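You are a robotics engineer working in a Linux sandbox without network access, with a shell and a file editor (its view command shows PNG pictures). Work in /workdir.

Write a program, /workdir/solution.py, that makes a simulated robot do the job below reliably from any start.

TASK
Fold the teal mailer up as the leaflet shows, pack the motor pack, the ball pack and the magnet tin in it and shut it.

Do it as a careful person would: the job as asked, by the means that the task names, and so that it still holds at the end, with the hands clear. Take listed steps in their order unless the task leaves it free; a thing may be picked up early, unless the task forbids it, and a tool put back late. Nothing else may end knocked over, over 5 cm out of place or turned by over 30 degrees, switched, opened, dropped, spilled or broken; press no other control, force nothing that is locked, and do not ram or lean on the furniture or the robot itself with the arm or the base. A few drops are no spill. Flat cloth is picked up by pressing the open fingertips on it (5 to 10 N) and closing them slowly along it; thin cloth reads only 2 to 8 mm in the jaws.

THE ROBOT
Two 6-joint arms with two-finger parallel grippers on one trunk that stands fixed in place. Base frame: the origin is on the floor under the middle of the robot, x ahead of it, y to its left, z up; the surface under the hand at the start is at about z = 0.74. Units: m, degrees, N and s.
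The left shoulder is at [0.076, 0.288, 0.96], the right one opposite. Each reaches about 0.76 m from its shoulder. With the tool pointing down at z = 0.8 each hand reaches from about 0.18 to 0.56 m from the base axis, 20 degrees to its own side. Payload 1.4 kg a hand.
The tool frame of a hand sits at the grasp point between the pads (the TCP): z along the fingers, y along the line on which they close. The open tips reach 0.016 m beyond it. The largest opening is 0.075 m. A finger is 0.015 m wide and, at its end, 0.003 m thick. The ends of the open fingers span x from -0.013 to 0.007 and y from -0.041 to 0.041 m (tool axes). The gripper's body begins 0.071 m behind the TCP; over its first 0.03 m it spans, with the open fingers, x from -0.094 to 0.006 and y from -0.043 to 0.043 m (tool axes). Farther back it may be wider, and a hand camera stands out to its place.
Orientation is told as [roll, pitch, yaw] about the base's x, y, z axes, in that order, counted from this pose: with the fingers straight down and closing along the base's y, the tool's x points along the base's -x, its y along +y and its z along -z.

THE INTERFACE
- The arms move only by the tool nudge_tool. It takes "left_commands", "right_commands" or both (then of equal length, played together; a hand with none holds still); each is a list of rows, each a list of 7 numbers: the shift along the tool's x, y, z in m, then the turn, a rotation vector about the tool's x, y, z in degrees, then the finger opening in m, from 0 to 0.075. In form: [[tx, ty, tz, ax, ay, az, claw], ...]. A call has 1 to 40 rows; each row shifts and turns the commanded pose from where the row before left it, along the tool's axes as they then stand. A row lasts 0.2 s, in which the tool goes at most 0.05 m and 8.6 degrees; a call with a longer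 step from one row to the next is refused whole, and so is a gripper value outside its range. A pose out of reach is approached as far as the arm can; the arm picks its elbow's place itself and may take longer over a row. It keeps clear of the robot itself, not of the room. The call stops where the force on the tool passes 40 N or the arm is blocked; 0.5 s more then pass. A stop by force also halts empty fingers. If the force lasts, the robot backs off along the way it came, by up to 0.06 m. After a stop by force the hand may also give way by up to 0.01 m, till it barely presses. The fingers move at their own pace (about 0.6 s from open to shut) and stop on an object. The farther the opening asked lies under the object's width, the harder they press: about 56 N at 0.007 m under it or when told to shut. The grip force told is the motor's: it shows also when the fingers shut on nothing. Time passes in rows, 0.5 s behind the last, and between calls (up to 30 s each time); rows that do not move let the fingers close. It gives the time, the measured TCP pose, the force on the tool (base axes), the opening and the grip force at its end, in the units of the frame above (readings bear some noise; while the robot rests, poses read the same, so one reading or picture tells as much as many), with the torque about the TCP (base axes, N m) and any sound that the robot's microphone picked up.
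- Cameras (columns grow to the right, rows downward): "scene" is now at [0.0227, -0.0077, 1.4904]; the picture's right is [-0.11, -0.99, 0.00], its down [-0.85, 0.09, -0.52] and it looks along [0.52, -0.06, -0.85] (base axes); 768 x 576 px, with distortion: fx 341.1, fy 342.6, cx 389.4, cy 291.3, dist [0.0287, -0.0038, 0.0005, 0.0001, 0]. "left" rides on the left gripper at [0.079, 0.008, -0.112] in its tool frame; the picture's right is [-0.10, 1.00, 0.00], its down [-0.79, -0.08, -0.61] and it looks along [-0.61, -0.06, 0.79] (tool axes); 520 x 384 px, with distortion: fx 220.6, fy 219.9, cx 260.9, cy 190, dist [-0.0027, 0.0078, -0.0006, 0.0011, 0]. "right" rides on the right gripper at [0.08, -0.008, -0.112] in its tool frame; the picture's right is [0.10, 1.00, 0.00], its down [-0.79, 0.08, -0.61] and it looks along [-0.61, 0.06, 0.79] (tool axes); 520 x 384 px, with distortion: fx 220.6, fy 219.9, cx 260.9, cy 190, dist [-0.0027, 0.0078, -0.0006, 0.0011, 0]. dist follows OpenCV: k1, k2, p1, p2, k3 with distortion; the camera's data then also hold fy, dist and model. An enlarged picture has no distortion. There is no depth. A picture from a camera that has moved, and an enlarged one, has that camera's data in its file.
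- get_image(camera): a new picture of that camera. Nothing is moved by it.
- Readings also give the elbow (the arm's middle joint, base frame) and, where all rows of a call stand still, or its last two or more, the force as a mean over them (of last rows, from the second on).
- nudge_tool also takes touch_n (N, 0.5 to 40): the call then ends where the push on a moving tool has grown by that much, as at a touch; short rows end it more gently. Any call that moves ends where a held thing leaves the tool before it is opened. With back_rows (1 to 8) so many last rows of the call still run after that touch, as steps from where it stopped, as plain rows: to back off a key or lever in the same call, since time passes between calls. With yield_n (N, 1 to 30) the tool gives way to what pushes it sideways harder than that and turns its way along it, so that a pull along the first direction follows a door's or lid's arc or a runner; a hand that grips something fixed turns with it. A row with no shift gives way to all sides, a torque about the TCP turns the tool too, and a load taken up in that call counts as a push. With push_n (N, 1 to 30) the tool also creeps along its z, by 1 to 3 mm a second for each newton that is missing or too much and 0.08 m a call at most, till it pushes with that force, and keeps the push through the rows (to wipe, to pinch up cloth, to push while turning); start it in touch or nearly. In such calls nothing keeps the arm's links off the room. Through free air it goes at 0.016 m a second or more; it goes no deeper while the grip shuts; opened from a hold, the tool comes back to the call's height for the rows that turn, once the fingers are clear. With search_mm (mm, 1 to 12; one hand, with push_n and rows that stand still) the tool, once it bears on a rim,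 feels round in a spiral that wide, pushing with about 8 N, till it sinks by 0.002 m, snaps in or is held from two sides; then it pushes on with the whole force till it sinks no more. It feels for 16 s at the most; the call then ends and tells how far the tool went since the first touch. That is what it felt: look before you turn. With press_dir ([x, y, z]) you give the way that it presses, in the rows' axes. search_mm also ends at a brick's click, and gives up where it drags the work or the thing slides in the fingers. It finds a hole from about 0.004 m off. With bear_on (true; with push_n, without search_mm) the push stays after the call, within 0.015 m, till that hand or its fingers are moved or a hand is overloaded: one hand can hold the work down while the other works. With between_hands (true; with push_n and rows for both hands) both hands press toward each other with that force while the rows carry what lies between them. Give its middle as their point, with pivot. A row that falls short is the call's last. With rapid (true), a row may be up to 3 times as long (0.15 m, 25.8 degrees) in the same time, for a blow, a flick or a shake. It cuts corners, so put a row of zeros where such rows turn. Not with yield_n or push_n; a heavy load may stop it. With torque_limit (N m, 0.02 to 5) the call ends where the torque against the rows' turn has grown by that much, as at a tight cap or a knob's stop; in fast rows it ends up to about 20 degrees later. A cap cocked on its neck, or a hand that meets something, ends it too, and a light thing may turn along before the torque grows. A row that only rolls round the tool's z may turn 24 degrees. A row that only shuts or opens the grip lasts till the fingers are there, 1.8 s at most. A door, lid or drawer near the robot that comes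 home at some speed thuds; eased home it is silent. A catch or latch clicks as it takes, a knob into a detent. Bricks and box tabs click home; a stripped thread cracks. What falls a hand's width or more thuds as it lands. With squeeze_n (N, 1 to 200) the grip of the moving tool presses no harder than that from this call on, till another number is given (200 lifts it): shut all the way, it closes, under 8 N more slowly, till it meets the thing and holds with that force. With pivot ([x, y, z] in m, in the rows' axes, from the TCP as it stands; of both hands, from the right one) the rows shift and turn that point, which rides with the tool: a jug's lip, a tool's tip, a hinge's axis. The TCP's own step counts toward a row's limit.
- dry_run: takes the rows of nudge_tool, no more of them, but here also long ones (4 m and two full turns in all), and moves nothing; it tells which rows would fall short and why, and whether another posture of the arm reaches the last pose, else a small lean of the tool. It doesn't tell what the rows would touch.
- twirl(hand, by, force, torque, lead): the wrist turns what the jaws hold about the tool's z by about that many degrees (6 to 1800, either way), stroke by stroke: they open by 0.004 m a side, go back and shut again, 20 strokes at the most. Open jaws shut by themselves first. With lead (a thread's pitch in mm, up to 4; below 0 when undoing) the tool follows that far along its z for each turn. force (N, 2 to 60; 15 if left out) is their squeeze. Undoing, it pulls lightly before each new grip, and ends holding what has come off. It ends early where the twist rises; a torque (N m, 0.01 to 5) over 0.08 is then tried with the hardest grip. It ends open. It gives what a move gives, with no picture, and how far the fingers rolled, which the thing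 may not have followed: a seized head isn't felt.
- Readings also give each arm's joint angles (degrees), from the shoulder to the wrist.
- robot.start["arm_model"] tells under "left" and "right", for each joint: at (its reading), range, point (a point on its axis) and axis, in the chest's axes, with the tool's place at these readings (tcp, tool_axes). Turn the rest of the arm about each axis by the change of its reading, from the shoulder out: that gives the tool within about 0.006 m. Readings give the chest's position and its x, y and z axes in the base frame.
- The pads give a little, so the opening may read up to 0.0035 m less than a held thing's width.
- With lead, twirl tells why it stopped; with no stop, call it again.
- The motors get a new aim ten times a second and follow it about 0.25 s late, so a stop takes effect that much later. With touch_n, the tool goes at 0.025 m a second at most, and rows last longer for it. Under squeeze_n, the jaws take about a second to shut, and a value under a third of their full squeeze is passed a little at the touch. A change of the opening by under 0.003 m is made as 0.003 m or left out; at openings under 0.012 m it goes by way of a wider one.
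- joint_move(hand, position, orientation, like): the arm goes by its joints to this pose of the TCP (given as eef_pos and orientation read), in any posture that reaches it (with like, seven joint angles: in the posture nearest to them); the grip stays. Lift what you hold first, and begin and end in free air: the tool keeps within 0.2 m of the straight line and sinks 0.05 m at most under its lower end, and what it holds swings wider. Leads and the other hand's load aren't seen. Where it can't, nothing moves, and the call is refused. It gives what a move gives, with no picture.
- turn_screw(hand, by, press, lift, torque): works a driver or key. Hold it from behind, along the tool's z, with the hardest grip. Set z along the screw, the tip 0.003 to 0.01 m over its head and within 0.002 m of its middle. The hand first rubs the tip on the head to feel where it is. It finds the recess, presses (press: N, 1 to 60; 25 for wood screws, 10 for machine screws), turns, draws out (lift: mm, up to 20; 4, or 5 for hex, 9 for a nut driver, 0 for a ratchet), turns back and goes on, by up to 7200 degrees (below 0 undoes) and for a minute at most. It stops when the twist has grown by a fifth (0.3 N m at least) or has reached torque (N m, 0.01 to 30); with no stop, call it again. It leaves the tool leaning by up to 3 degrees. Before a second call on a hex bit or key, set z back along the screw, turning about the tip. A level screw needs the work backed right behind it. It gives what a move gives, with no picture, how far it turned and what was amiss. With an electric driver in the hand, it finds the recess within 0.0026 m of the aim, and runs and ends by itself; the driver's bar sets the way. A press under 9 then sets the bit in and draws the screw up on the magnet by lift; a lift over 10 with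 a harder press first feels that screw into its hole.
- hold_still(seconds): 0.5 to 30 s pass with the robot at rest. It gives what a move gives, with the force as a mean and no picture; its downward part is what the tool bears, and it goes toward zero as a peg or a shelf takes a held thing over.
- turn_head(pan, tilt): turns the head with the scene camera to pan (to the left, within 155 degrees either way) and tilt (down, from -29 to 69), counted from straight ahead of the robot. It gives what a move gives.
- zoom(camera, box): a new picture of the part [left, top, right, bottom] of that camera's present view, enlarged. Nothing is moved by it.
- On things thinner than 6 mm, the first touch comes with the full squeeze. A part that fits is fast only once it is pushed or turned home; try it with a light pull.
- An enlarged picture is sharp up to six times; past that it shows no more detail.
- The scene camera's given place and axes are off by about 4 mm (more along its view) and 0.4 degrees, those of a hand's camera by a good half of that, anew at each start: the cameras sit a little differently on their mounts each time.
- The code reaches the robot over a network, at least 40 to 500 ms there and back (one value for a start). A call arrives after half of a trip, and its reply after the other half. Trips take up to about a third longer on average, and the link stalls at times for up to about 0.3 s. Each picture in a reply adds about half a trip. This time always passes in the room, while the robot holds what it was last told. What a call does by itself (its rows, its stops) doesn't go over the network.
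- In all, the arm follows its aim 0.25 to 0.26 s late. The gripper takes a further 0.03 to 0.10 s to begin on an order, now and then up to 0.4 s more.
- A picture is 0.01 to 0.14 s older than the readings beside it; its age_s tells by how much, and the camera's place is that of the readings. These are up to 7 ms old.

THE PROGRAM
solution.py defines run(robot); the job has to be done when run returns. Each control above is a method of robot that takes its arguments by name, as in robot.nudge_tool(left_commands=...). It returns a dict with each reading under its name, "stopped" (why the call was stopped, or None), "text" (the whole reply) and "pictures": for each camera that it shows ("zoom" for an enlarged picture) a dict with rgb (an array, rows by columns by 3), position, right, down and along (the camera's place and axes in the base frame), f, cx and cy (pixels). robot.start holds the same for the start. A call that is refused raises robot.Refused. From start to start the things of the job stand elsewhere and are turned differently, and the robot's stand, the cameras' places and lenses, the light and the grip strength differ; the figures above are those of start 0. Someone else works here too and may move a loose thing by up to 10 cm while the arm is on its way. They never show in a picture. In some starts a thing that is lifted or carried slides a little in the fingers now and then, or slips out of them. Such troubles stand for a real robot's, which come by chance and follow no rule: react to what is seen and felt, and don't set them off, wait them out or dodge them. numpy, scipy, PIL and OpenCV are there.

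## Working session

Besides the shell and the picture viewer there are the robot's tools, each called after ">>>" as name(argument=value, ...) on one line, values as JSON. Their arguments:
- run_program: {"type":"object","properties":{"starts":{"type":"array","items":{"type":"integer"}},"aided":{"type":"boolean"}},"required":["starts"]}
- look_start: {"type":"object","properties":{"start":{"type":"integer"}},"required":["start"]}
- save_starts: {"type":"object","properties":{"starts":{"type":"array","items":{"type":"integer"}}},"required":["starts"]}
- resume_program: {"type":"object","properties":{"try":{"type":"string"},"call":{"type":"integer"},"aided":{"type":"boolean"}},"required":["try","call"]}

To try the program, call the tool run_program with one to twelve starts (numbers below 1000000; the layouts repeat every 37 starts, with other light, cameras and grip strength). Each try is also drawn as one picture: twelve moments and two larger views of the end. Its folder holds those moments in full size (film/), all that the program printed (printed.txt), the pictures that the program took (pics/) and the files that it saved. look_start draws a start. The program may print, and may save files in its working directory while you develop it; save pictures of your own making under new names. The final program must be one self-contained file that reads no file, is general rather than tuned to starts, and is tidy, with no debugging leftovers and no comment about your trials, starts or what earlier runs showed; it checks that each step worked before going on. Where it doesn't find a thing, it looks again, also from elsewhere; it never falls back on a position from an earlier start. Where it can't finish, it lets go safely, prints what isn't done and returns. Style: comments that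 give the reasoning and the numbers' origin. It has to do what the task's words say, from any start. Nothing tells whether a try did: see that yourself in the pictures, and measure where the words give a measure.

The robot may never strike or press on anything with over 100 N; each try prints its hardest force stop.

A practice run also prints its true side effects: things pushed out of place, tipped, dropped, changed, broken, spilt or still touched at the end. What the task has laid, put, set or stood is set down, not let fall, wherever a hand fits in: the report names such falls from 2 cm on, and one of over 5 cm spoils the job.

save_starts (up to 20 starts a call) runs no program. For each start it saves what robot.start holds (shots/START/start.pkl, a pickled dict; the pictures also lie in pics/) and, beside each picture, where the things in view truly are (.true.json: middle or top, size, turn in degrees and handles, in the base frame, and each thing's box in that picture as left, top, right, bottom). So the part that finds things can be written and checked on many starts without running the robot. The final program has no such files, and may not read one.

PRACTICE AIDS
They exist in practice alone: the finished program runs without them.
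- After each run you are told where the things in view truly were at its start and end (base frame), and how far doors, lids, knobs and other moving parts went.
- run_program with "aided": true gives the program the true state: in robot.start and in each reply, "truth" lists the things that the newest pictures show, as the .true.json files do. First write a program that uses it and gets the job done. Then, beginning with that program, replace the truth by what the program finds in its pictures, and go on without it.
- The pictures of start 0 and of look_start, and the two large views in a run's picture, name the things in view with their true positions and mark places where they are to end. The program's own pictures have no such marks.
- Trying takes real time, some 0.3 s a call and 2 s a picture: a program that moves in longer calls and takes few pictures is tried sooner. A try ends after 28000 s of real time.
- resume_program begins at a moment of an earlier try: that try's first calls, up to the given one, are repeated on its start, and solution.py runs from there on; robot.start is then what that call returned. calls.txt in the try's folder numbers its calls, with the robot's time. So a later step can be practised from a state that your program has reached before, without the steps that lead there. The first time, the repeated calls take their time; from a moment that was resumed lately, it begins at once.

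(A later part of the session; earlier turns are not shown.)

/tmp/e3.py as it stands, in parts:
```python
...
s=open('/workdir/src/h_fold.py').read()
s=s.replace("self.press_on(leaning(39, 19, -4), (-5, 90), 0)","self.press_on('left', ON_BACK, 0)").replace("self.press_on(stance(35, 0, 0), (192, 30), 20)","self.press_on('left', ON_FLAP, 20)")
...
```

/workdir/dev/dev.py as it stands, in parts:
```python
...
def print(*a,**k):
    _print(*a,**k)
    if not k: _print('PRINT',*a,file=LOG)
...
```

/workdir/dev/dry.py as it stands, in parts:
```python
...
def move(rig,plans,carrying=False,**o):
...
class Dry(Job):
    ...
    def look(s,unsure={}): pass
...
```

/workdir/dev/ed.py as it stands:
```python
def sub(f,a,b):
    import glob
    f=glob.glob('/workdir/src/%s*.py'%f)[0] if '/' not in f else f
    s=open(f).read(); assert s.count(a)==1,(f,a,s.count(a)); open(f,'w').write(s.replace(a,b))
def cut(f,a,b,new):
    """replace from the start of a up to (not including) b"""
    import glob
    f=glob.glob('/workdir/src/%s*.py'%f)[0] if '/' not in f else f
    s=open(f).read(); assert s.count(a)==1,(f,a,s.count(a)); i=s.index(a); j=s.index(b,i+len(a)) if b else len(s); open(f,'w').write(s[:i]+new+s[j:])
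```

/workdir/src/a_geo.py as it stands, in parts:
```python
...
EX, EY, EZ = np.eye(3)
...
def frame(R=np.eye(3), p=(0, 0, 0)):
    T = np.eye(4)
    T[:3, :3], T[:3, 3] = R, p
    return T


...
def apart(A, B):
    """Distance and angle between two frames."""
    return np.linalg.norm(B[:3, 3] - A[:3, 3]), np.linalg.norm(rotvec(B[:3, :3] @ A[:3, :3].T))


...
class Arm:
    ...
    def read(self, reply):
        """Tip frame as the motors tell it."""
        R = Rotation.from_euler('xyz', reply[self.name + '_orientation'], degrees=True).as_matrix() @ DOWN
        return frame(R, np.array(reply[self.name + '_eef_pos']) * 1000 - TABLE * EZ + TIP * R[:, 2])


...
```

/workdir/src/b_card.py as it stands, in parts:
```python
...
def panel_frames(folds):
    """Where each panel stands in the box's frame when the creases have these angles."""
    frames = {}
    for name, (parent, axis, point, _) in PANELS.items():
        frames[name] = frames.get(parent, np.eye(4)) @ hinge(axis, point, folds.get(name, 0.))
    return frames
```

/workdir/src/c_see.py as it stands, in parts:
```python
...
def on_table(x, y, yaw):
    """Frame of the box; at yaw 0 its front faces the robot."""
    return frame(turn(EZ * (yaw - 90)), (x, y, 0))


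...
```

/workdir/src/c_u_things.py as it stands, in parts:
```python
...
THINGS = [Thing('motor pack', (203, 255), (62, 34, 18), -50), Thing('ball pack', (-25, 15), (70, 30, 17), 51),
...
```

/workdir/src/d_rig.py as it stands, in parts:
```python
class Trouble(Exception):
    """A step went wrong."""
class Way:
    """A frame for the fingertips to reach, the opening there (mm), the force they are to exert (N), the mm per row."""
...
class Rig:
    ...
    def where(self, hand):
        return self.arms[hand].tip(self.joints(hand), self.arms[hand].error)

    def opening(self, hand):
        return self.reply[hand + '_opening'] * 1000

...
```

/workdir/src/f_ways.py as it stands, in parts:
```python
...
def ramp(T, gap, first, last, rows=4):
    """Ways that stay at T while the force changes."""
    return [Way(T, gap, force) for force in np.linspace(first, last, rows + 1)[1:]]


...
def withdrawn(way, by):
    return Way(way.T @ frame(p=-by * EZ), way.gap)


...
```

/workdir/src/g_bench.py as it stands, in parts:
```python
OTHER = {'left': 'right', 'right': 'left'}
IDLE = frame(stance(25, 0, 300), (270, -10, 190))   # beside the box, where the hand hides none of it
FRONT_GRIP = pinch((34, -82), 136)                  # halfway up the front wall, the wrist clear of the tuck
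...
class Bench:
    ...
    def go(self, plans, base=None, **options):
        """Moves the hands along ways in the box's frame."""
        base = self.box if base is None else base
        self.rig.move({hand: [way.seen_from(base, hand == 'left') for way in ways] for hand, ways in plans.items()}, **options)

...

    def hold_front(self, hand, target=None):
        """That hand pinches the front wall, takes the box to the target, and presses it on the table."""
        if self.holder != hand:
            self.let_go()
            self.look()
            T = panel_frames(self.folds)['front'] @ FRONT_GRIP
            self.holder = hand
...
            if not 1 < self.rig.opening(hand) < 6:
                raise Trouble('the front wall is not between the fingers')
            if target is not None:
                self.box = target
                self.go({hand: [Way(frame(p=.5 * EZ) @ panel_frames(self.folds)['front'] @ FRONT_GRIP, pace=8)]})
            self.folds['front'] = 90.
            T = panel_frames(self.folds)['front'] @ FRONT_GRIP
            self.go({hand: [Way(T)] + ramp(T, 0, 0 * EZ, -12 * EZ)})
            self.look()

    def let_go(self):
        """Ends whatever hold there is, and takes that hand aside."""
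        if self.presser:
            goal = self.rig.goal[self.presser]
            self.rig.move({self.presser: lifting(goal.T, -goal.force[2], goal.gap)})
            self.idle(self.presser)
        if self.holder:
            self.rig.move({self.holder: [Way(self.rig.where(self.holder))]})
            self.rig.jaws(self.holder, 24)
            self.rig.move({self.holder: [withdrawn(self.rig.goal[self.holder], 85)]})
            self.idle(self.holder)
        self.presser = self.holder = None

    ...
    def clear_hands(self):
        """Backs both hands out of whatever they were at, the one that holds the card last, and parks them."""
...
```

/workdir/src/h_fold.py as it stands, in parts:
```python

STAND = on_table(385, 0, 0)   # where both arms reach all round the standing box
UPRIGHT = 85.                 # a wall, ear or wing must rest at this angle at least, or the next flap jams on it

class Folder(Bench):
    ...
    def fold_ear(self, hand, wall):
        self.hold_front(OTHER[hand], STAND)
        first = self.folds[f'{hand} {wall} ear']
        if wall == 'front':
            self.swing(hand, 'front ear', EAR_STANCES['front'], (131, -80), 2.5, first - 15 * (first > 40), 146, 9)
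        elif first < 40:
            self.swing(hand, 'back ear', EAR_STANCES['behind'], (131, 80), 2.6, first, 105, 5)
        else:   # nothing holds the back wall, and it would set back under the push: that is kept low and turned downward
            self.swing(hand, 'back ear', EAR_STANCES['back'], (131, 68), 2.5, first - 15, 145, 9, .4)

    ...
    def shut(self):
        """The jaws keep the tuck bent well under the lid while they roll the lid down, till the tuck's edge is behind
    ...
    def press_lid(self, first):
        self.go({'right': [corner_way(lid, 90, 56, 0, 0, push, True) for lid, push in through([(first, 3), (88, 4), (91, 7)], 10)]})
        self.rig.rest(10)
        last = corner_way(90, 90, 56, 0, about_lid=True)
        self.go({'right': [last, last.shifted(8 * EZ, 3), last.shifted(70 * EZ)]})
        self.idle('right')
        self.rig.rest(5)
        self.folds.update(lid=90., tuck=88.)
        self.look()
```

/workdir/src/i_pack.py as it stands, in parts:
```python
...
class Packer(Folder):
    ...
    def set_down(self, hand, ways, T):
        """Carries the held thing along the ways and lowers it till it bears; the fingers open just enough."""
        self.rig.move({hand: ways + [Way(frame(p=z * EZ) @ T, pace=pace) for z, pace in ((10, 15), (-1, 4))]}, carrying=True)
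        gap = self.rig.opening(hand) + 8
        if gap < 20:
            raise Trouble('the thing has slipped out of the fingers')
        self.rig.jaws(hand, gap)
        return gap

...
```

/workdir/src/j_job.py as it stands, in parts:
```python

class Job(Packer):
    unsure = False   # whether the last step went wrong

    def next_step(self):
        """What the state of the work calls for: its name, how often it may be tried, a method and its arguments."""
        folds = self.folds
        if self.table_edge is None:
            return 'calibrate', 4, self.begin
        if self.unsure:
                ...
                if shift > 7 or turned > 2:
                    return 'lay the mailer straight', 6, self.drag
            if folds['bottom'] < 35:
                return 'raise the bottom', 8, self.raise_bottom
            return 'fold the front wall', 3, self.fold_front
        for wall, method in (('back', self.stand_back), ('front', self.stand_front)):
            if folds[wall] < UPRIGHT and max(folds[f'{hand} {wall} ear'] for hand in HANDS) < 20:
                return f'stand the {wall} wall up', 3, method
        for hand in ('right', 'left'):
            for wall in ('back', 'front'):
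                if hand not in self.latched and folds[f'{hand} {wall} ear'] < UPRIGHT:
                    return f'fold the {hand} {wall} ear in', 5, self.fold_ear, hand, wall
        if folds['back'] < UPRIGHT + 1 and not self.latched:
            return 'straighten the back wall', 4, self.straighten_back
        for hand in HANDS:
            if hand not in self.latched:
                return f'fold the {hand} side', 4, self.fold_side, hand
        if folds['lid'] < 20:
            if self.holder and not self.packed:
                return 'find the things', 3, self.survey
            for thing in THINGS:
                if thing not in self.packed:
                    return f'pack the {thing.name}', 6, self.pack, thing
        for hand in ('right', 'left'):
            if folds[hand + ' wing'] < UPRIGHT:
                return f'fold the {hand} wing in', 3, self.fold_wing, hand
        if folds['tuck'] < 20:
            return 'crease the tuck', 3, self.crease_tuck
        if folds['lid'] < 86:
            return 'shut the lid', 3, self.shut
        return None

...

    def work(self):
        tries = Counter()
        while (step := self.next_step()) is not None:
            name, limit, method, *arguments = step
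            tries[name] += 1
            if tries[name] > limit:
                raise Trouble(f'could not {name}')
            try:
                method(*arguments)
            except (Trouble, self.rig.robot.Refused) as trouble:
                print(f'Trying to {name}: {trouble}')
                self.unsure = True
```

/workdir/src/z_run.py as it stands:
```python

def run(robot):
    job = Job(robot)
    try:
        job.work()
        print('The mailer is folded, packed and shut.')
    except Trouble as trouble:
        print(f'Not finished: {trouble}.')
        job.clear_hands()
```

```bash
cd /workdir; cat src/b_card.py src/c_see.py src/c_track.py
```

```text
# The blank, measured flat in pictures of it: mm from the middle of its bottom, X to the right, Y away from the
# robot. Each panel has its parent, the axis and a point of its crease, and its outline; a fold upward is positive.
# Bottom and back wall both count their angle from the table, about the crease between them.
CARD = 3.


def both_sides(half):
    return half + [(-x, y) for x, y in reversed(half) if x]


def blank_panels():
    ear = [(95, 57.4), (140.6, 57.4), (144.6, 61), (144.6, 98.6), (120.2, 113), (95, 114.4)]
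    wing = [(86.4, 120), (96, 121.2), (104.8, 124.8), (113.4, 130.6), (121, 138), (131, 150.4), (140.5, 164.5),
            (140.5, 195.4), (86.4, 214.9)]
    notch = [(0, -105.8), (6.2, -107.4), (9.8, -111.4), (11.4, -116.7)]
    tuck = [(82, 222), (82, 256.5), (80.6, 264.2), (76, 271.2), (68.6, 276.3), (60, 278)]
    panels = {'bottom': (None, -EX, (0, 54), both_sides([(98.3, -54), (98.3, 54)])),
              'front': ('bottom', -EX, (0, -54), both_sides(notch + [(95, -116.7), (95, -54)])),
              'back': (None, EX, (0, 54), both_sides([(95, 54), (95, 117)])),
              'lid': ('back', EX, (0, 117), both_sides([(87, 117), (87, 222)])),
              'tuck': ('lid', EX, (0, 222), both_sides(tuck))}
    for side, s in (('left', -1), ('right', 1)):
        for name, parent, x, outline in (
                ('front ear', 'front', 95, [(x, -y) for x, y in ear]), ('back ear', 'back', 95, ear),
                ('wing', 'lid', 86.4, wing),
                ('outer', 'bottom', 98.3, [(98.3, -55.3), (161.4, -55.3), (161.4, 55.3), (98.3, 55.3)]),
                ('top', side + ' outer', 161.4, [(161.4, -51.5), (168.1, -51.3), (168.1, 51.3), (161.4, 51.5)]),
                ('inner', side + ' top', 168.1, [(168.1, -51.3), (228.7, -47.8), (228.7, 47.8), (168.1, 51.3)])):
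            panels[f'{side} {name}'] = (parent, -s * EY, (s * x, 0), [(s * u, v) for u, v in outline])
    return {name: (parent, axis, np.array([*point, CARD / 2]), np.array(outline, float))
            for name, (parent, axis, point, outline) in panels.items()}


PANELS = blank_panels()


def panel_frames(folds):
    """Where each panel stands in the box's frame when the creases have these angles."""
    frames = {}
    for name, (parent, axis, point, _) in PANELS.items():
        frames[name] = frames.get(parent, np.eye(4)) @ hinge(axis, point, folds.get(name, 0.))
    return frames


class View:
    """A picture with its camera; pose has the picture's right, its down and the line of sight as axes."""

    def __init__(self, picture):
        self.rgb, self.lens = picture['rgb'], picture
        R = Rotation.from_matrix(np.c_[picture['right'], picture['down'], picture['along']]).as_matrix()
        self.told = frame(R, np.array(picture['position']) * 1000 - TABLE * EZ)
        self.pose = self.told

    def pixels(self, points, pose=None):
        pose = self.pose if pose is None else pose
        local = (np.asarray(points, float) - pose[:3, 3]) @ pose[:3, :3]
        depth = np.maximum(local[..., 2], 1.)
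        x, y = local[..., 0] / depth, local[..., 1] / depth
        if self.lens.get('dist') is not None:
            k1, k2, p1, p2, _ = self.lens['dist']
            r = np.minimum(x * x + y * y, 4)   # the polynomial holds only inside the picture
            g = 1 + k1 * r + k2 * r * r
            x, y = x * g + 2 * p1 * x * y + p2 * (r + 2 * x * x), y * g + p1 * (r + 2 * y * y) + 2 * p2 * x * y
        return np.stack([x * self.lens['f'] + self.lens['cx'], y * self.lens.get('fy', self.lens['f']) + self.lens['cy']], -1)

    def inside(self, u, border=3):
        return (u > border).all(-1) & (u < np.array(self.rgb.shape[1::-1]) - 1 - border).all(-1)

    def on_plane(self, u, z):
        """Roughly where a pixel lies at height z; the lens's distortion is left out."""
        ray = self.pose[:3, :3] @ [(u[0] - self.lens['cx']) / self.lens['f'], (u[1] - self.lens['cy']) / self.lens['f'], 1]
        return self.pose[:3, 3] + ray * (z - self.pose[2, 3]) / min(ray[2], -.05)

    def from_above(self, xs, ys, z):
        """The picture laid out on a level plane: rows go with xs, columns with ys."""
        x, y = np.meshgrid(xs, ys, indexing='ij')
        u = self.pixels(np.stack([x, y, np.full(x.shape, z)], -1)).astype(np.float32)
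        return cv2.remap(self.rgb, u[..., 0], u[..., 1], cv2.INTER_LINEAR)


def tealness(rgb):
    """About 70 on the card, near 0 on its dark cut edges and on the robot, below 0 on wood."""
    rgb = rgb.astype(np.float32)
    return (rgb[..., 1] + rgb[..., 2]) / 2 - rgb[..., 0]


def on_table(x, y, yaw):
    """Frame of the box; at yaw 0 its front faces the robot."""
    return frame(turn(EZ * (yaw - 90)), (x, y, 0))


def table_pose(box):
    return np.array([box[0, 3], box[1, 3], np.degrees(np.arctan2(box[0, 0], -box[1, 0]))])


def rim_samples(outline, spacing):
    """Points along a polygon, with its direction and its outward normal there."""
    ahead = np.roll(outline, -1, 0)
    winding = np.sign(np.sum(outline[:, 0] * ahead[:, 1] - outline[:, 1] * ahead[:, 0]))
    rows = []
    for a, b in zip(outline, ahead):
        count = int(np.linalg.norm(b - a) / spacing)
        d = unit(b - a)
        rows += [[*(a + (b - a) * (i + .5) / count), 0, *d, 0, d[1] * winding, -d[0] * winding, 0] for i in range(count)]
    return np.array(rows).reshape(-1, 3, 3)


def in_panel(name, points):
    """Which points, given in the flat blank's X and Y, lie in that panel."""
    a = PANELS[name][3]
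    b = np.roll(a, -1, 0)
    x, y = points[..., :1], points[..., 1:2]
    rise = np.where(b[:, 1] == a[:, 1], 1e-9, b[:, 1] - a[:, 1])
    return (((a[:, 1] > y) != (b[:, 1] > y)) & (x < a[:, 0] + (y - a[:, 1]) * (b[:, 0] - a[:, 0]) / rise)).sum(-1) % 2 == 1


def flat_rim():
    """The flat blank's rim on its top face, and which of those samples belong to the four slots."""
    rim = np.concatenate([rim_samples(panel[3], 4) for panel in PANELS.values()])
    beyond = rim[:, 0] + 4 * rim[:, 2]
    tabs = (np.abs(rim[:, 0, 0]) > 228) & (np.abs(np.abs(rim[:, 0, 1]) - 28.5) < 13)
    rim = rim[~np.any([in_panel(name, beyond) for name in PANELS], 0) & ~tabs]
    slot = np.array([(-2.6, -11.6), (2.6, -11.6), (2.6, 11.6), (-2.6, 11.6)])
    slots = np.concatenate([rim_samples(slot + (x, y), 3) for x in (-91.6, 91.6) for y in (-28.4, 28.4)])
    samples = np.r_[rim, slots * [[1], [1], [-1]]]
    samples[:, 0, 2] = CARD
    return samples, np.arange(len(samples)) >= len(rim)


FLAT_RIM, IS_SLOT = flat_rim()
ARM_LENGTH = 150.   # in a camera's pose, a turn is weighed as the shift it makes this far away


def find_card(view, folds, near, yaws):
    """The box's frame, by matching the card's silhouette on the table at each of these turns; and the share of it
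    that is seen as teal. The silhouette is drawn as it would look at the place near."""
    cell, eye = 5., view.pose[:3, 3]
    xs, ys = np.arange(-100, 1050, cell), np.arange(-700, 700, cell)
    teal = (tealness(view.from_above(xs, ys, 0)) > 20).astype(np.float32)
    best = (-np.inf,)
    for yaw in yaws:
        shape = np.zeros((131, 131), np.uint8)
        for name, F in panel_frames(folds).items():
            outline = PANELS[name][3]
            rays = place(on_table(*near, yaw) @ F, np.c_[outline, np.full(len(outline), CARD)]) - eye
            corners = (eye - rays * eye[2] / rays[:, 2:])[:, :2] - near
            cv2.fillPoly(shape, [np.int32((corners[:, ::-1] / cell + 65) * 16)], 1, shift=4)
        border = cv2.dilate(shape, np.ones((7, 7), np.uint8)) - shape
        _, score, _, (j, i) = cv2.minMaxLoc(cv2.matchTemplate(teal, shape.astype(np.float32) - border, cv2.TM_CCORR))
        best = max(best, (score / shape.sum(), xs[i + 65], ys[j + 65], yaw))
    return on_table(*best[1:]), best[0]


def edge_offsets(image, u, normal, reach, level, blocked):
    """How far from each pixel u, along its normal, the image falls most steeply, and whether it clearly does."""
    steps = np.arange(-reach - 1.5, reach + 1.6, .5)
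    at = (u[:, None] + normal[:, None] * steps[:, None]).transpose(2, 0, 1)[::-1]
    values = map_coordinates(image, at, order=1, mode='nearest')
    fall = (values[:, :-4] - values[:, 4:]) * (map_coordinates(blocked, at[..., 2:-2], order=0, cval=1) == 0)
    steps = steps[2:-2]
    j = np.clip(np.argmax(fall * (1 - .3 * np.abs(steps) / reach), 1), 1, len(steps) - 2)
    before, peak, after = (fall[np.arange(len(j)), j + k] for k in (-1, 0, 1))
    offset = steps[j] + .5 * np.clip((before - after) / np.minimum(2 * (before - 2 * peak + after), -1e-6), -1, 1)
    return offset, (peak > .25 * level) & (before > 0) & (after > 0)


def nudged(pose, x):
    return frame(turn(np.degrees(x[3:] / ARM_LENGTH)) @ pose[:3, :3], pose[:3, 3] + x[:3])


def sight_blank(view, pose, reaches):
    """The camera's pose over the flat blank, refined from a guess by the blank's edges. Gives it with the square
    root of its information matrix, or None where too few edges fit."""
    teal = cv2.GaussianBlur(tealness(view.rgb), (0, 0), .7)
    if (teal > 25).mean() < .02:
        return None
    level = np.median(teal[teal > 25])
    teal = np.clip(teal, 0, level)
    black = ((view.rgb.max(-1) < 95) & (teal < 12)).astype(np.uint8)   # the grippers; cut edges are too thin to count
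    blocked = cv2.dilate(cv2.morphologyEx(black, cv2.MORPH_OPEN, np.ones((9, 9), np.uint8)), np.ones((9, 9), np.uint8))
    for reach in reaches:
        seen = view.inside(view.pixels(FLAT_RIM[:, 0], pose)) & ((FLAT_RIM[:, 0] - pose[:3, 3]) @ pose[:3, 2] > 20)
        points, along, outward = FLAT_RIM[seen & ~(IS_SLOT & (reach > 5))].transpose(1, 0, 2)
        if len(points) < 60:
            return None
        u = view.pixels(points, pose)
        normal = (view.pixels(points + .1 * along, pose) - u)[:, ::-1] * [1, -1]
        normal *= np.sign(np.sum(normal * (view.pixels(points + .1 * outward, pose) - u), 1))[:, None]
        normal /= np.linalg.norm(normal, axis=1)[:, None] + 1e-12
        offset, clear = edge_offsets(teal, u, normal, reach, level, blocked)
        J = np.stack([np.sum((view.pixels(points, nudged(pose, .01 * e)) - u) * normal, 1) / .01 for e in np.eye(6)], 1)
        weight = clear * 1.
        for _ in range(6):
            information = J.T @ (J * weight[:, None]) + np.eye(6) * (2 if reach > 5 else .01)
            x = np.linalg.solve(information, J.T @ (weight * offset))
            weight = clear / (1 + ((offset - J @ x) / (reach / 4 + .1)) ** 2) ** 2
        pose = nudged(pose, x)
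    if np.sum(weight > .25) < max(50, .4 * len(points)):
        return None
    # However sharp the fit, the arms follow their model only to about a third of a millimetre.
    spread = .6 * np.linalg.inv(information) + np.diag([.3] * 3 + [.25] * 3) ** 2
    return pose, np.linalg.cholesky(np.linalg.inv(spread)).T


NAMES = list(PANELS)


def card_rim():
    """Samples of every line at which teal may end, the panel of each, and which are cut edges and which print."""
    rims = [rim_samples(PANELS[name][3], 4) for name in NAMES]
    printed = rim_samples(np.array(both_sides([(71, 128.8), (76.7, 134.5), (76.7, 208), (71, 213.8)])), 4)
    rim = np.concatenate(rims + [printed * [[1], [1], [-1]]])   # the white frame on the outside of the lid
    owner = np.concatenate([np.full(len(r), i) for i, r in enumerate(rims)] + [np.full(len(printed), NAMES.index('lid'))])
    cut = ~np.any([in_panel(name, rim[:, 0] + .5 * rim[:, 2]) for name in NAMES], 0)
    return rim, owner, cut, np.arange(len(rim)) >= len(rim) - len(printed)


RIM, OWNER, IS_CUT, IS_PRINT = card_rim()


def carried_by(name):
    """Which rim samples move when that panel's crease is folded."""
    moves = OWNER == NAMES.index(name)
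    for child in NAMES:
        if PANELS[child][0] == name:
            moves = moves | carried_by(child)
    return moves


def first_hit(frames, eye, points):
    """How far before each point the line of sight meets the card (mm); -inf where it never does."""
    ahead = np.full(len(points), -np.inf)
    for name, F in zip(NAMES, frames):
        start, ray = place(inv(F), eye), (points - eye) @ F[:3, :3]
        t = (np.clip(start[2], 0, CARD) - start[2]) / np.where(ray[:, 2] == 0, 1e-9, ray[:, 2])
        hit = in_panel(name, start + t[:, None] * ray) & (t > 0)
        ahead[hit] = np.maximum(ahead, (1 - t) * np.linalg.norm(ray, axis=1))[hit]
    return ahead


class Edges:
    """Fits the folded card to one picture, by the places where teal ends: its outline, and its dark cut edges."""

    def __init__(self, view):
        self.view, self.eye = view, view.pose[:3, 3]
        rgb = cv2.GaussianBlur(view.rgb.astype(np.float32), (0, 0), .7)
        chroma = tealness(rgb) / (rgb.sum(-1) / 3 + 25)   # the same in shadow and in light
        self.level = np.median(chroma[chroma > .25]) if (chroma > .25).any() else 1.
        self.teal = np.clip(chroma / self.level, 0, 1)
        grey = ((np.abs(chroma) < .25 * self.level) & (rgb.max(-1) < 130)).astype(np.uint8)   # the grippers
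        self.blocked = cv2.dilate(cv2.morphologyEx(grey, cv2.MORPH_OPEN, np.ones((11, 11), np.uint8)), np.ones((5, 5), np.uint8))
        self.scale = view.lens['f'] / self.eye[2] * .85   # pixels per mm

    def rim(self, box, folds):
        """The frames of the panels, and the rim's samples on the faces that are turned to the camera."""
        frames = box @ np.array(list(panel_frames(folds).values()))
        upper = np.einsum('ni,ni->n', self.eye - frames[:, :3, 3], frames[:, :3, 2]) > CARD / 2
        samples = np.einsum('nij,nkj->nki', frames[OWNER, :3, :3], RIM)
        samples[:, 0] += frames[OWNER, :3, 3] + CARD * (upper[OWNER] & ~IS_PRINT)[:, None] * frames[OWNER, :3, 2]
        return frames, samples

    def search(self, box, folds, reach, among=True):
        """The samples that ought to show as an edge, their normals in the picture, how far along these an edge is
        (pixels), and whether it clearly is."""
        frames, samples = self.rim(box, folds)
        u = self.view.pixels(samples[:, 0])
        chosen = np.flatnonzero(among & self.view.inside(u, 6))
        chosen = chosen[self.blocked[tuple(u[chosen, ::-1].astype(int).T)] == 0]
        points, along, outward = samples[chosen].transpose(1, 0, 2)
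        back = (self.eye - points) / np.linalg.norm(self.eye - points, axis=1)[:, None]
        across = np.cross(along, back)
        size = np.linalg.norm(across, axis=1)
        across *= (np.sign(np.sum(across * outward, 1)) / (size + 1e-9))[:, None]
        hidden = first_hit(frames, self.eye, points + 2 * across), first_hit(frames, self.eye, points - outward)
        cut_shows = IS_CUT[chosen] & (np.sum(outward * back, 1) > .45)
        shows = (size > .4) & (np.maximum(*hidden) < 2.5) & (cut_shows | IS_PRINT[chosen] | np.isinf(hidden[0]))
        chosen, points, along = chosen[shows], points[shows], along[shows]
        normal = (self.view.pixels(points + .1 * along) - u[chosen])[:, ::-1] * [1, -1]
        normal *= np.sign(np.sum(normal * (self.view.pixels(points + .1 * across[shows]) - u[chosen]), 1))[:, None]
        normal /= np.linalg.norm(normal, axis=1)[:, None] + 1e-12
        return (chosen, normal, *edge_offsets(self.teal, u[chosen], normal, reach * self.scale, 1., self.blocked))

    def support(self, box, folds, among=True, reach=1.5):
        """How many samples lie on an edge, and how many ought to."""
        _, _, offset, clear = self.search(box, folds, reach + 1, among)
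        return np.sum(clear * np.exp(-(offset / (reach * self.scale)) ** 2)), len(offset)

    def fit(self, box, folds, spreads, reaches):
        """Refines the box's place and the angles of the creases in spreads, which tells how far off each may be."""
        def state(x):
            return on_table(*x[:3]), {**folds, **dict(zip(spreads, x[3:]))}

        def pixels(x, chosen):
            return self.view.pixels(self.rim(*state(x))[1][chosen, 0])

        start = np.r_[table_pose(box), [folds[name] for name in spreads]]
        x, prior = start, 10 / np.r_[20, 20, 8, list(spreads.values())] ** 2
        for reach in reaches:
            chosen, normal, offset, clear = self.search(*state(x), reach)
            u = pixels(x, chosen)
            J = np.stack([np.sum((pixels(x + .01 * e, chosen) - u) * normal, 1) / .01 for e in np.eye(len(x))], 1) / self.scale
            offset, weight = offset / self.scale, clear * 1.
            stiff = prior * (1 + reach)
            for _ in range(6):
                step = np.linalg.solve(J.T @ (J * weight[:, None]) + np.diag(stiff), J.T @ (weight * offset) + stiff * (start - x) / (1 + reach))
                weight = clear / (1 + ((offset - J @ step) / (reach / 4 + .2)) ** 2) ** 2
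            x = x + step
        return state(x)

    def scan(self, box, folds, name, low, high):
        """The angle of that crease at which most of what it carries lies on edges."""
        among = carried_by(name)
        lever = np.ptp(RIM[among, 0] @ np.cross(PANELS[name][1], EZ))

        def score(angle):
            found, due = self.support(box, {**folds, name: angle}, among, 2.5)
            return found - .25 * due
        return max([folds[name], *np.arange(low, high, np.degrees(3 / lever))], key=score)
```

```bash
cd /workdir; cat src/c_u_things.py src/e_cal.py
```

```text
# What is to be packed, in the task's order: its hues, its size, and its X in the box. The tin goes last, between
# the packs, as the fingers need room on both sides of what they set down.
Thing = namedtuple('Thing', 'name hues size slot')
THINGS = [Thing('motor pack', (203, 255), (62, 34, 18), -50), Thing('ball pack', (-25, 15), (70, 30, 17), 51),
          Thing('magnet tin', (95, 152), (42, 42, 17), 1)]
LABEL = 18.   # radius of the green label on the tin
Seen = namedtuple('Seen', 'place bearing width misfit')


def hue_and_saturation(rgb):
    hsv = cv2.cvtColor(rgb, cv2.COLOR_RGB2HSV_FULL).astype(np.float32)
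    return (hsv[..., 0] * 360 / 256 + 60) % 360 - 60, hsv[..., 1] * (hsv[..., 2] > 25)


def is_round(thing):
    return thing.size[0] == thing.size[1]


def shapes(thing):
    """The widths at which a thing may lie, each with the corners of what shows in its colour."""
    length, width, height = thing.size
    if is_round(thing):
        return [(width, np.array([(LABEL * cosd(a), LABEL * sind(a), height) for a in range(0, 360, 15)]))]
    return [(w, np.array([(x * length / 2, y * w / 2, z) for x in (-1, 1) for y in (-1, 1) for z in (0, h)]))
            for w, h in ((width, height), (height, width))]


def find_thing(view, thing, floor=0.):
    """Fits the thing's outline to the largest patch of its colour within reach. None where there is no such patch."""
    hue, saturation = hue_and_saturation(cv2.GaussianBlur(view.rgb, (0, 0), .5))
    mask = ((hue > thing.hues[0]) & (hue < thing.hues[1]) & (saturation > 60)).astype(np.uint8)
    if is_round(thing):
        mask = cv2.morphologyEx(mask, cv2.MORPH_OPEN, np.ones((3, 3), np.uint8))   # the rim of teal on wood is greenish
    _, patches, stats, middles = cv2.connectedComponentsWithStats(cv2.morphologyEx(mask, cv2.MORPH_CLOSE, np.ones((5, 5), np.uint8)))
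    for patch in 1 + np.argsort(-stats[1:, cv2.CC_STAT_AREA])[:20]:
        guess = view.on_plane(middles[patch], floor + 12)
        scale = view.lens['f'] / ((guess - view.pose[:3, 3]) @ view.pose[:3, 2])   # pixels per mm
        if 150 < guess[0] < 760 and abs(guess[1]) < 680 and stats[patch, cv2.CC_STAT_AREA] > 150 * scale ** 2:
            break
    else:
        return None
    pixels = np.argwhere(patches == patch)[:, ::-1]
    directions = np.array([(cosd(a), sind(a)) for a in range(0, 360, 10)]).T
    extent = (pixels @ directions).max(0) + .5

    def misfit(x, corners):
        u = view.pixels(place(frame(turn(EZ * x[2]), (x[0], x[1], floor)), corners))
        return np.r_[((u @ directions).max(0) - extent) / scale, 1e-4 * x[2]]

    found = []
    for rank, (width, corners) in enumerate(shapes(thing)):
        for bearing in (0, 60, 120):
            fit = least_squares(misfit, [*guess[:2], bearing], args=(corners,), loss='soft_l1', max_nfev=40)
            found.append(Seen(fit.x[:2], fit.x[2] % 180, width, np.sqrt(np.mean(fit.fun ** 2)) + rank))
    return min(found, key=lambda seen: seen.misfit)


def table_limits(view, box):
    """The x of the table's front edge, and that of the first thing that stands behind the blank."""
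    xs, ys = np.arange(130, 900, 2.), np.arange(-300, 301, 5.)
    hue, saturation = hue_and_saturation(cv2.blur(view.from_above(xs, ys, 0), (1, 3)))
    wood = (hue > 15) & (hue < 55) & (saturation > 70)
    grey = cv2.morphologyEx((saturation < .5 * np.median(saturation[wood])).astype(np.uint8), cv2.MORPH_OPEN, np.ones((4, 3), np.uint8)) > 0
    wood = cv2.morphologyEx(wood.astype(np.uint8), cv2.MORPH_OPEN, np.ones((7, 3), np.uint8)) > 0
    first = wood.argmax(0)
    bare = wood.any(0) & grey[np.maximum(first - 4, 0), np.arange(len(ys))]   # elsewhere the blank hides the edge
    behind_blank = grey[:, np.abs(ys) < 110].any(1) & (xs > box[0, 3] + 150)
    return np.median(xs[first[bare if bare.any() else wood.any(0)]]), xs[behind_blank.argmax() if behind_blank.any() else -1]


SIDE = {'left': -1, 'right': 1}
PARKED = frame(stance(10, 0, 300), (380, -70, 210))   # right hand, in the frame of BENCH: clear of the scene camera's view
BENCH = on_table(370, 0, 0)

# Stances and tip places of the right hand, in the frame of BENCH, that between them move every joint widely.
SURVEY = [((60, 350, 310), (180, 70, 80)), ((0, 0, 50), (130, 80, 80)), ((0, 0, 60), (120, -40, 70)),
          ((70, 300, 350), (80, 90, 100)), ((60, 270, 300), (190, 0, 110)), ((70, 310, 210), (20, 30, 130)),
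          ((50, 30, 230), (110, 30, 90))]

# Spreads of the unknowns, from what the robot's description says of its errors (mm and degrees).
ARM_SPREAD = [2.] * 6 + [4, 4, 3, .7, .7, .7] + [2.5] * 3 + [.35] * 3
SCENE_SPREAD = [4, 4, 7, .5, .5, .5]


class Eyes:
    """The cameras, and the calibration that ties them and the arms to the table."""

    def __init__(self, rig):
        self.rig, self.robot = rig, rig.robot
        self.scene = View(self.robot.start['pictures']['scene'])
        self.scene_error = np.zeros(6)
        self.forget()

    def forget(self):
        self.sightings, self.blanks = [], []

    def camera_pose(self, camera, told, q, x):
        """Where a camera truly is for these errors x of its own."""
        if camera == 'scene':
            return told @ twist(x)
        return self.rig.arms[camera].tip(q, x) @ self.rig.mount[camera] @ twist(x[12:])

    def errors(self, camera):
        return self.scene_error if camera == 'scene' else self.rig.arms[camera].error

    def placed(self, view, camera):
        view.camera, view.q = camera, None
        if camera != 'scene':
            view.q = self.rig.arms[camera].solve(view.told @ inv(self.rig.mount[camera]), self.rig.joints(camera), margin=-2)[0]
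        view.pose = self.camera_pose(camera, view.told, view.q, self.errors(camera))
        return view

    def whole(self, camera):
        return self.placed(View(self.robot.get_image(camera=camera)['pictures'][camera]), camera)

    def close_up(self, points, margin=25):
        """The part of the scene camera's view that holds these points and a margin (mm), enlarged."""
        u = self.placed(self.scene, 'scene').pixels(points)
        size = np.array(self.scene.rgb.shape[1::-1])
        half = size * np.clip(((np.ptp(u, axis=0) / 2 + .45 * margin) / size).max(), 1 / 12, .5)
        middle = np.clip((u.min(0) + u.max(0)) / 2, half, size - half)
        box = np.r_[middle - half, middle + half].round().astype(int).tolist()
        return self.placed(View(self.robot.zoom(camera='scene', box=box)['pictures']['zoom']), 'scene')

    def note(self, view, reaches):
        """Adds a view of the blank, as it lies now, to the calibration."""
        found = sight_blank(view, inv(on_table(*self.blanks[-1])) @ view.pose, reaches)
        if found is not None:
            self.sightings.append((view, len(self.blanks) - 1, *found))
        return found is not None

    def adjust(self):
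        """Fits the errors of both arms and of the scene camera, and the blank's places, to all sightings."""
        part = {'left': slice(0, 18), 'right': slice(18, 36), 'scene': slice(36, 42)}
        x = np.r_[self.errors('left'), self.errors('right'), self.scene_error, np.ravel(self.blanks)]
        prior = 1 / np.r_[ARM_SPREAD, ARM_SPREAD, SCENE_SPREAD, np.full(len(x) - 42, np.inf)] ** 2

        def misfit(sighting, x):
            view, k, pose, root = sighting
            model = inv(on_table(*x[42 + 3 * k:45 + 3 * k])) @ self.camera_pose(view.camera, view.told, view.q, x[part[view.camera]])
            return root @ np.r_[model[:3, 3] - pose[:3, 3], np.radians(rotvec(model[:3, :3] @ pose[:3, :3].T)) * ARM_LENGTH]

        for turn_no in range(6):
            H, g, sizes = np.diag(prior), -prior * x, []
            for sighting in self.sightings:
                used = np.r_[np.arange(42)[part[sighting[0].camera]], 42 + 3 * sighting[1] + np.arange(3)]
                r, J = misfit(sighting, x), np.zeros((6, len(x)))
                for i in used:
                    J[:, i] = (misfit(sighting, x + .01 * np.eye(len(x))[i]) - r) / .01
                sizes.append(np.linalg.norm(r))
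                weight = 1 / (1 + (sizes[-1] / 6) ** 2) if turn_no > 1 else 1.   # a wrong sighting must not spoil the rest
                H, g = H + weight * J.T @ J, g - weight * J.T @ r
            x = x + np.linalg.solve(H, g)
        self.scene_error, self.blanks = x[part['scene']], list(x[42:].reshape(-1, 3))
        for hand in HANDS:
            self.rig.arms[hand].error = x[part[hand]]
        return np.array(sizes)
```

```bash
cd /workdir; grep -H "PRINT Trying" runs/0[67]*/log.txt | sed 's/runs.//; s/.log.txt:PRINT Trying to//' | cut -c1-150 | awk '{k=$0; c[k]++} END{for(k in c) print c[k], k}' | sort -k2 | head -60; grep -h "left the tool" runs/070_start1/log.txt runs/069_start13/log.txt | cut -c1-200
```

```text
1 064_start1 fold the left side: stopped in row 26 (left hand): the force on the tool passed its limit at 44 N (the readings are from after the stop); t
1 064_start2 pack the motor pack: stopped in row 5 (left hand): the force on the tool passed its limit at 40 N (the readings are from after the stop); t
8 064_start3 raise the bottom: a pose was out of reach
1 064_start8 fold the left side: stopped in row 26 (left hand): the force on the tool passed its limit at 50 N (the readings are from after the stop); t
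1 070_start10 stand the front wall up: the left hand cannot reach [668. -90.  56.]
1 070_start10 stand the front wall up: the left hand cannot reach [668. -91.  56.]
1 070_start10 straighten the back wall: stopped in row 15 (right hand): the force on the tool passed its limit at 43 N (the readings are from after the 
1 070_start9 fold the right side: the left hand cannot reach [ 403. -187.   71.]
1 070_start9 fold the right side: the left hand cannot reach [ 404. -189.   71.]
1 070_start9 fold the right side: the left hand cannot reach [ 405. -190.   71.]
1 070_start9 fold the right side: the mailer is not as it was expected
1 073_start11 clear the table: the motor pack is not between the fingers
   !! 191 stopped in row 6 (right hand): the held thing left the tool; the commanded pose is now the measured one
   !! 148 stopped in row 5 (left hand): the held thing left the tool; the commanded pose is now the measured one
```

```bash
cd /workdir; python3 - <<'E'
exec(open('/workdir/dev/ed.py').read())
import re
# STAND moves to the bench; hold_front always takes the box there
sub('h_',"STAND = on_table(385, 0, 0)   # where both arms reach all round the standing box\nUPRIGHT = 85.                 # a wall","UPRIGHT = 85.   # a wall")
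sub('g_',"IDLE = frame(","STAND = on_table(385, 0, 0)                         # where both arms reach all round the standing box\nIDLE = frame(")
cut('g_',"    def hold_front(self, hand, target=None):","    def let_go(self):",'''    def hold_front(self, hand):
        """That hand pinches the front wall, takes the box to its stand, and presses it on the table."""
        if self.holder != hand:
            self.let_go()
            self.look()
            T = panel_frames(self.folds)['front'] @ FRONT_GRIP
            self.holder = hand
            self.go({hand: [withdrawn(Way(T, 24), 85), Way(T, 24, pace=20), Way(T, 0)]})
            if not 1 < self.rig.opening(hand) < 6:
                raise Trouble('the front wall is not between the fingers')
            self.box = STAND
            self.go({hand: [Way(frame(p=.5 * EZ) @ T, pace=8)]})
            self.folds['front'] = 90.
            T = panel_frames(self.folds)['front'] @ FRONT_GRIP
            self.go({hand: [Way(T)] + ramp(T, 0, 0 * EZ, -12 * EZ)})
            self.look()

''')
p='/workdir/src/h_fold.py'; s=open(p).read(); s=s.replace(", STAND)\n",")\n"); open(p,'w').write(s)
sub('j_',"""        for hand in ('right', 'left'):
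            for wall in""","""        shift, turned = apart(self.box, STAND)
        if (shift > 25 or turned > 8) and folds['lid'] < 20 and not self.holder:
            return 'set the mailer in place', 6, self.hold_front, 'left' if self.box[1, 3] > -30 else 'right'
        for hand in ('right', 'left'):
            for wall in""")
sub('j_',"if self.holder and not self.packed:\n                return 'find the things', 3,","if self.holder and len(self.packed) < len(THINGS):\n                return 'find the things', 6,")
sub('h_',"""        self.folds.update(lid=90., tuck=88.)
        self.look()""","""        self.folds.update(lid=90., tuck=88.)
        self.look({'lid': (20, 95)})""")
cut('i_',"        self.rig.move({hand: ways + [Way(frame(p=z * EZ) @ T, pace=pace) for z, pace in ((10, 15), (-1, 4))]}, carrying=True)","        gap = self.rig.opening(hand) + 8",
'''        try:
            self.rig.move({hand: ways + [Way(frame(p=z * EZ) @ T, pace=pace) for z, pace in ((10, 15), (-1, 4))]}, carrying=True)
        except Trouble:
            if apart(self.rig.where(hand), T)[0] > 12:   # a thing that has slid down in the fingers bears a little early
                raise
''')
sub('j_',"""    def work(self):""","""    def undone(self):
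        \"\"\"What of the task is not done.\"\"\"
        return (['fold the mailer up'] * (len(self.latched) < 2) + [f'pack the {thing.name}' for thing in THINGS if thing not in self.packed]
                + ['shut the lid'] * bool(self.folds['lid'] < SHUT))

    def work(self):""")
sub('j_',"if folds['lid'] < 86:","if folds['lid'] < SHUT:")
sub('j_',"class Job(Packer):","SHUT = 86.   # the lid's crease alone springs back to about 55 degrees; only the tuck in its place keeps it past this\n\n\nclass Job(Packer):")
open('/workdir/src/z_run.py','w').write('''

def run(robot):
    job = Job(robot)
    try:
        job.work()
        print('The mailer is folded, packed and shut.')
    except Trouble as trouble:
        print(f'Gave up: {trouble}. Not done: {", ".join(job.undone())}.')
        try:
            job.clear_hands()
        except (Trouble, robot.Refused) as trouble:
            print(f'The hands are not parked: {trouble}')
''')
E
grep -n "STAND" src/*.py | cut -c1-140; python3 dev/dry.py 0 15 2>&1 | head -3; ./mk
```

```text
src/g_bench.py:4:STAND = on_table(385, 0, 0)                         # where both arms reach all round the standing box
src/g_bench.py:142:            self.box = STAND
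src/i_pack.py:51:        swept += [place(STAND, [(x, y, 0) for x in range(-290, 291, 10) for y in range(-70, 61, 10)])]
src/j_job.py:29:        shift, turned = apart(self.box, STAND)
0 x_c 368 mo[522 320]
15 x_c 333 ma[ 374 -380] mo[374 290]
4 [0, 15] fold_front:104 right J3 13 q[ 51  -2 162 -35  87 -53] body -15 fore
```

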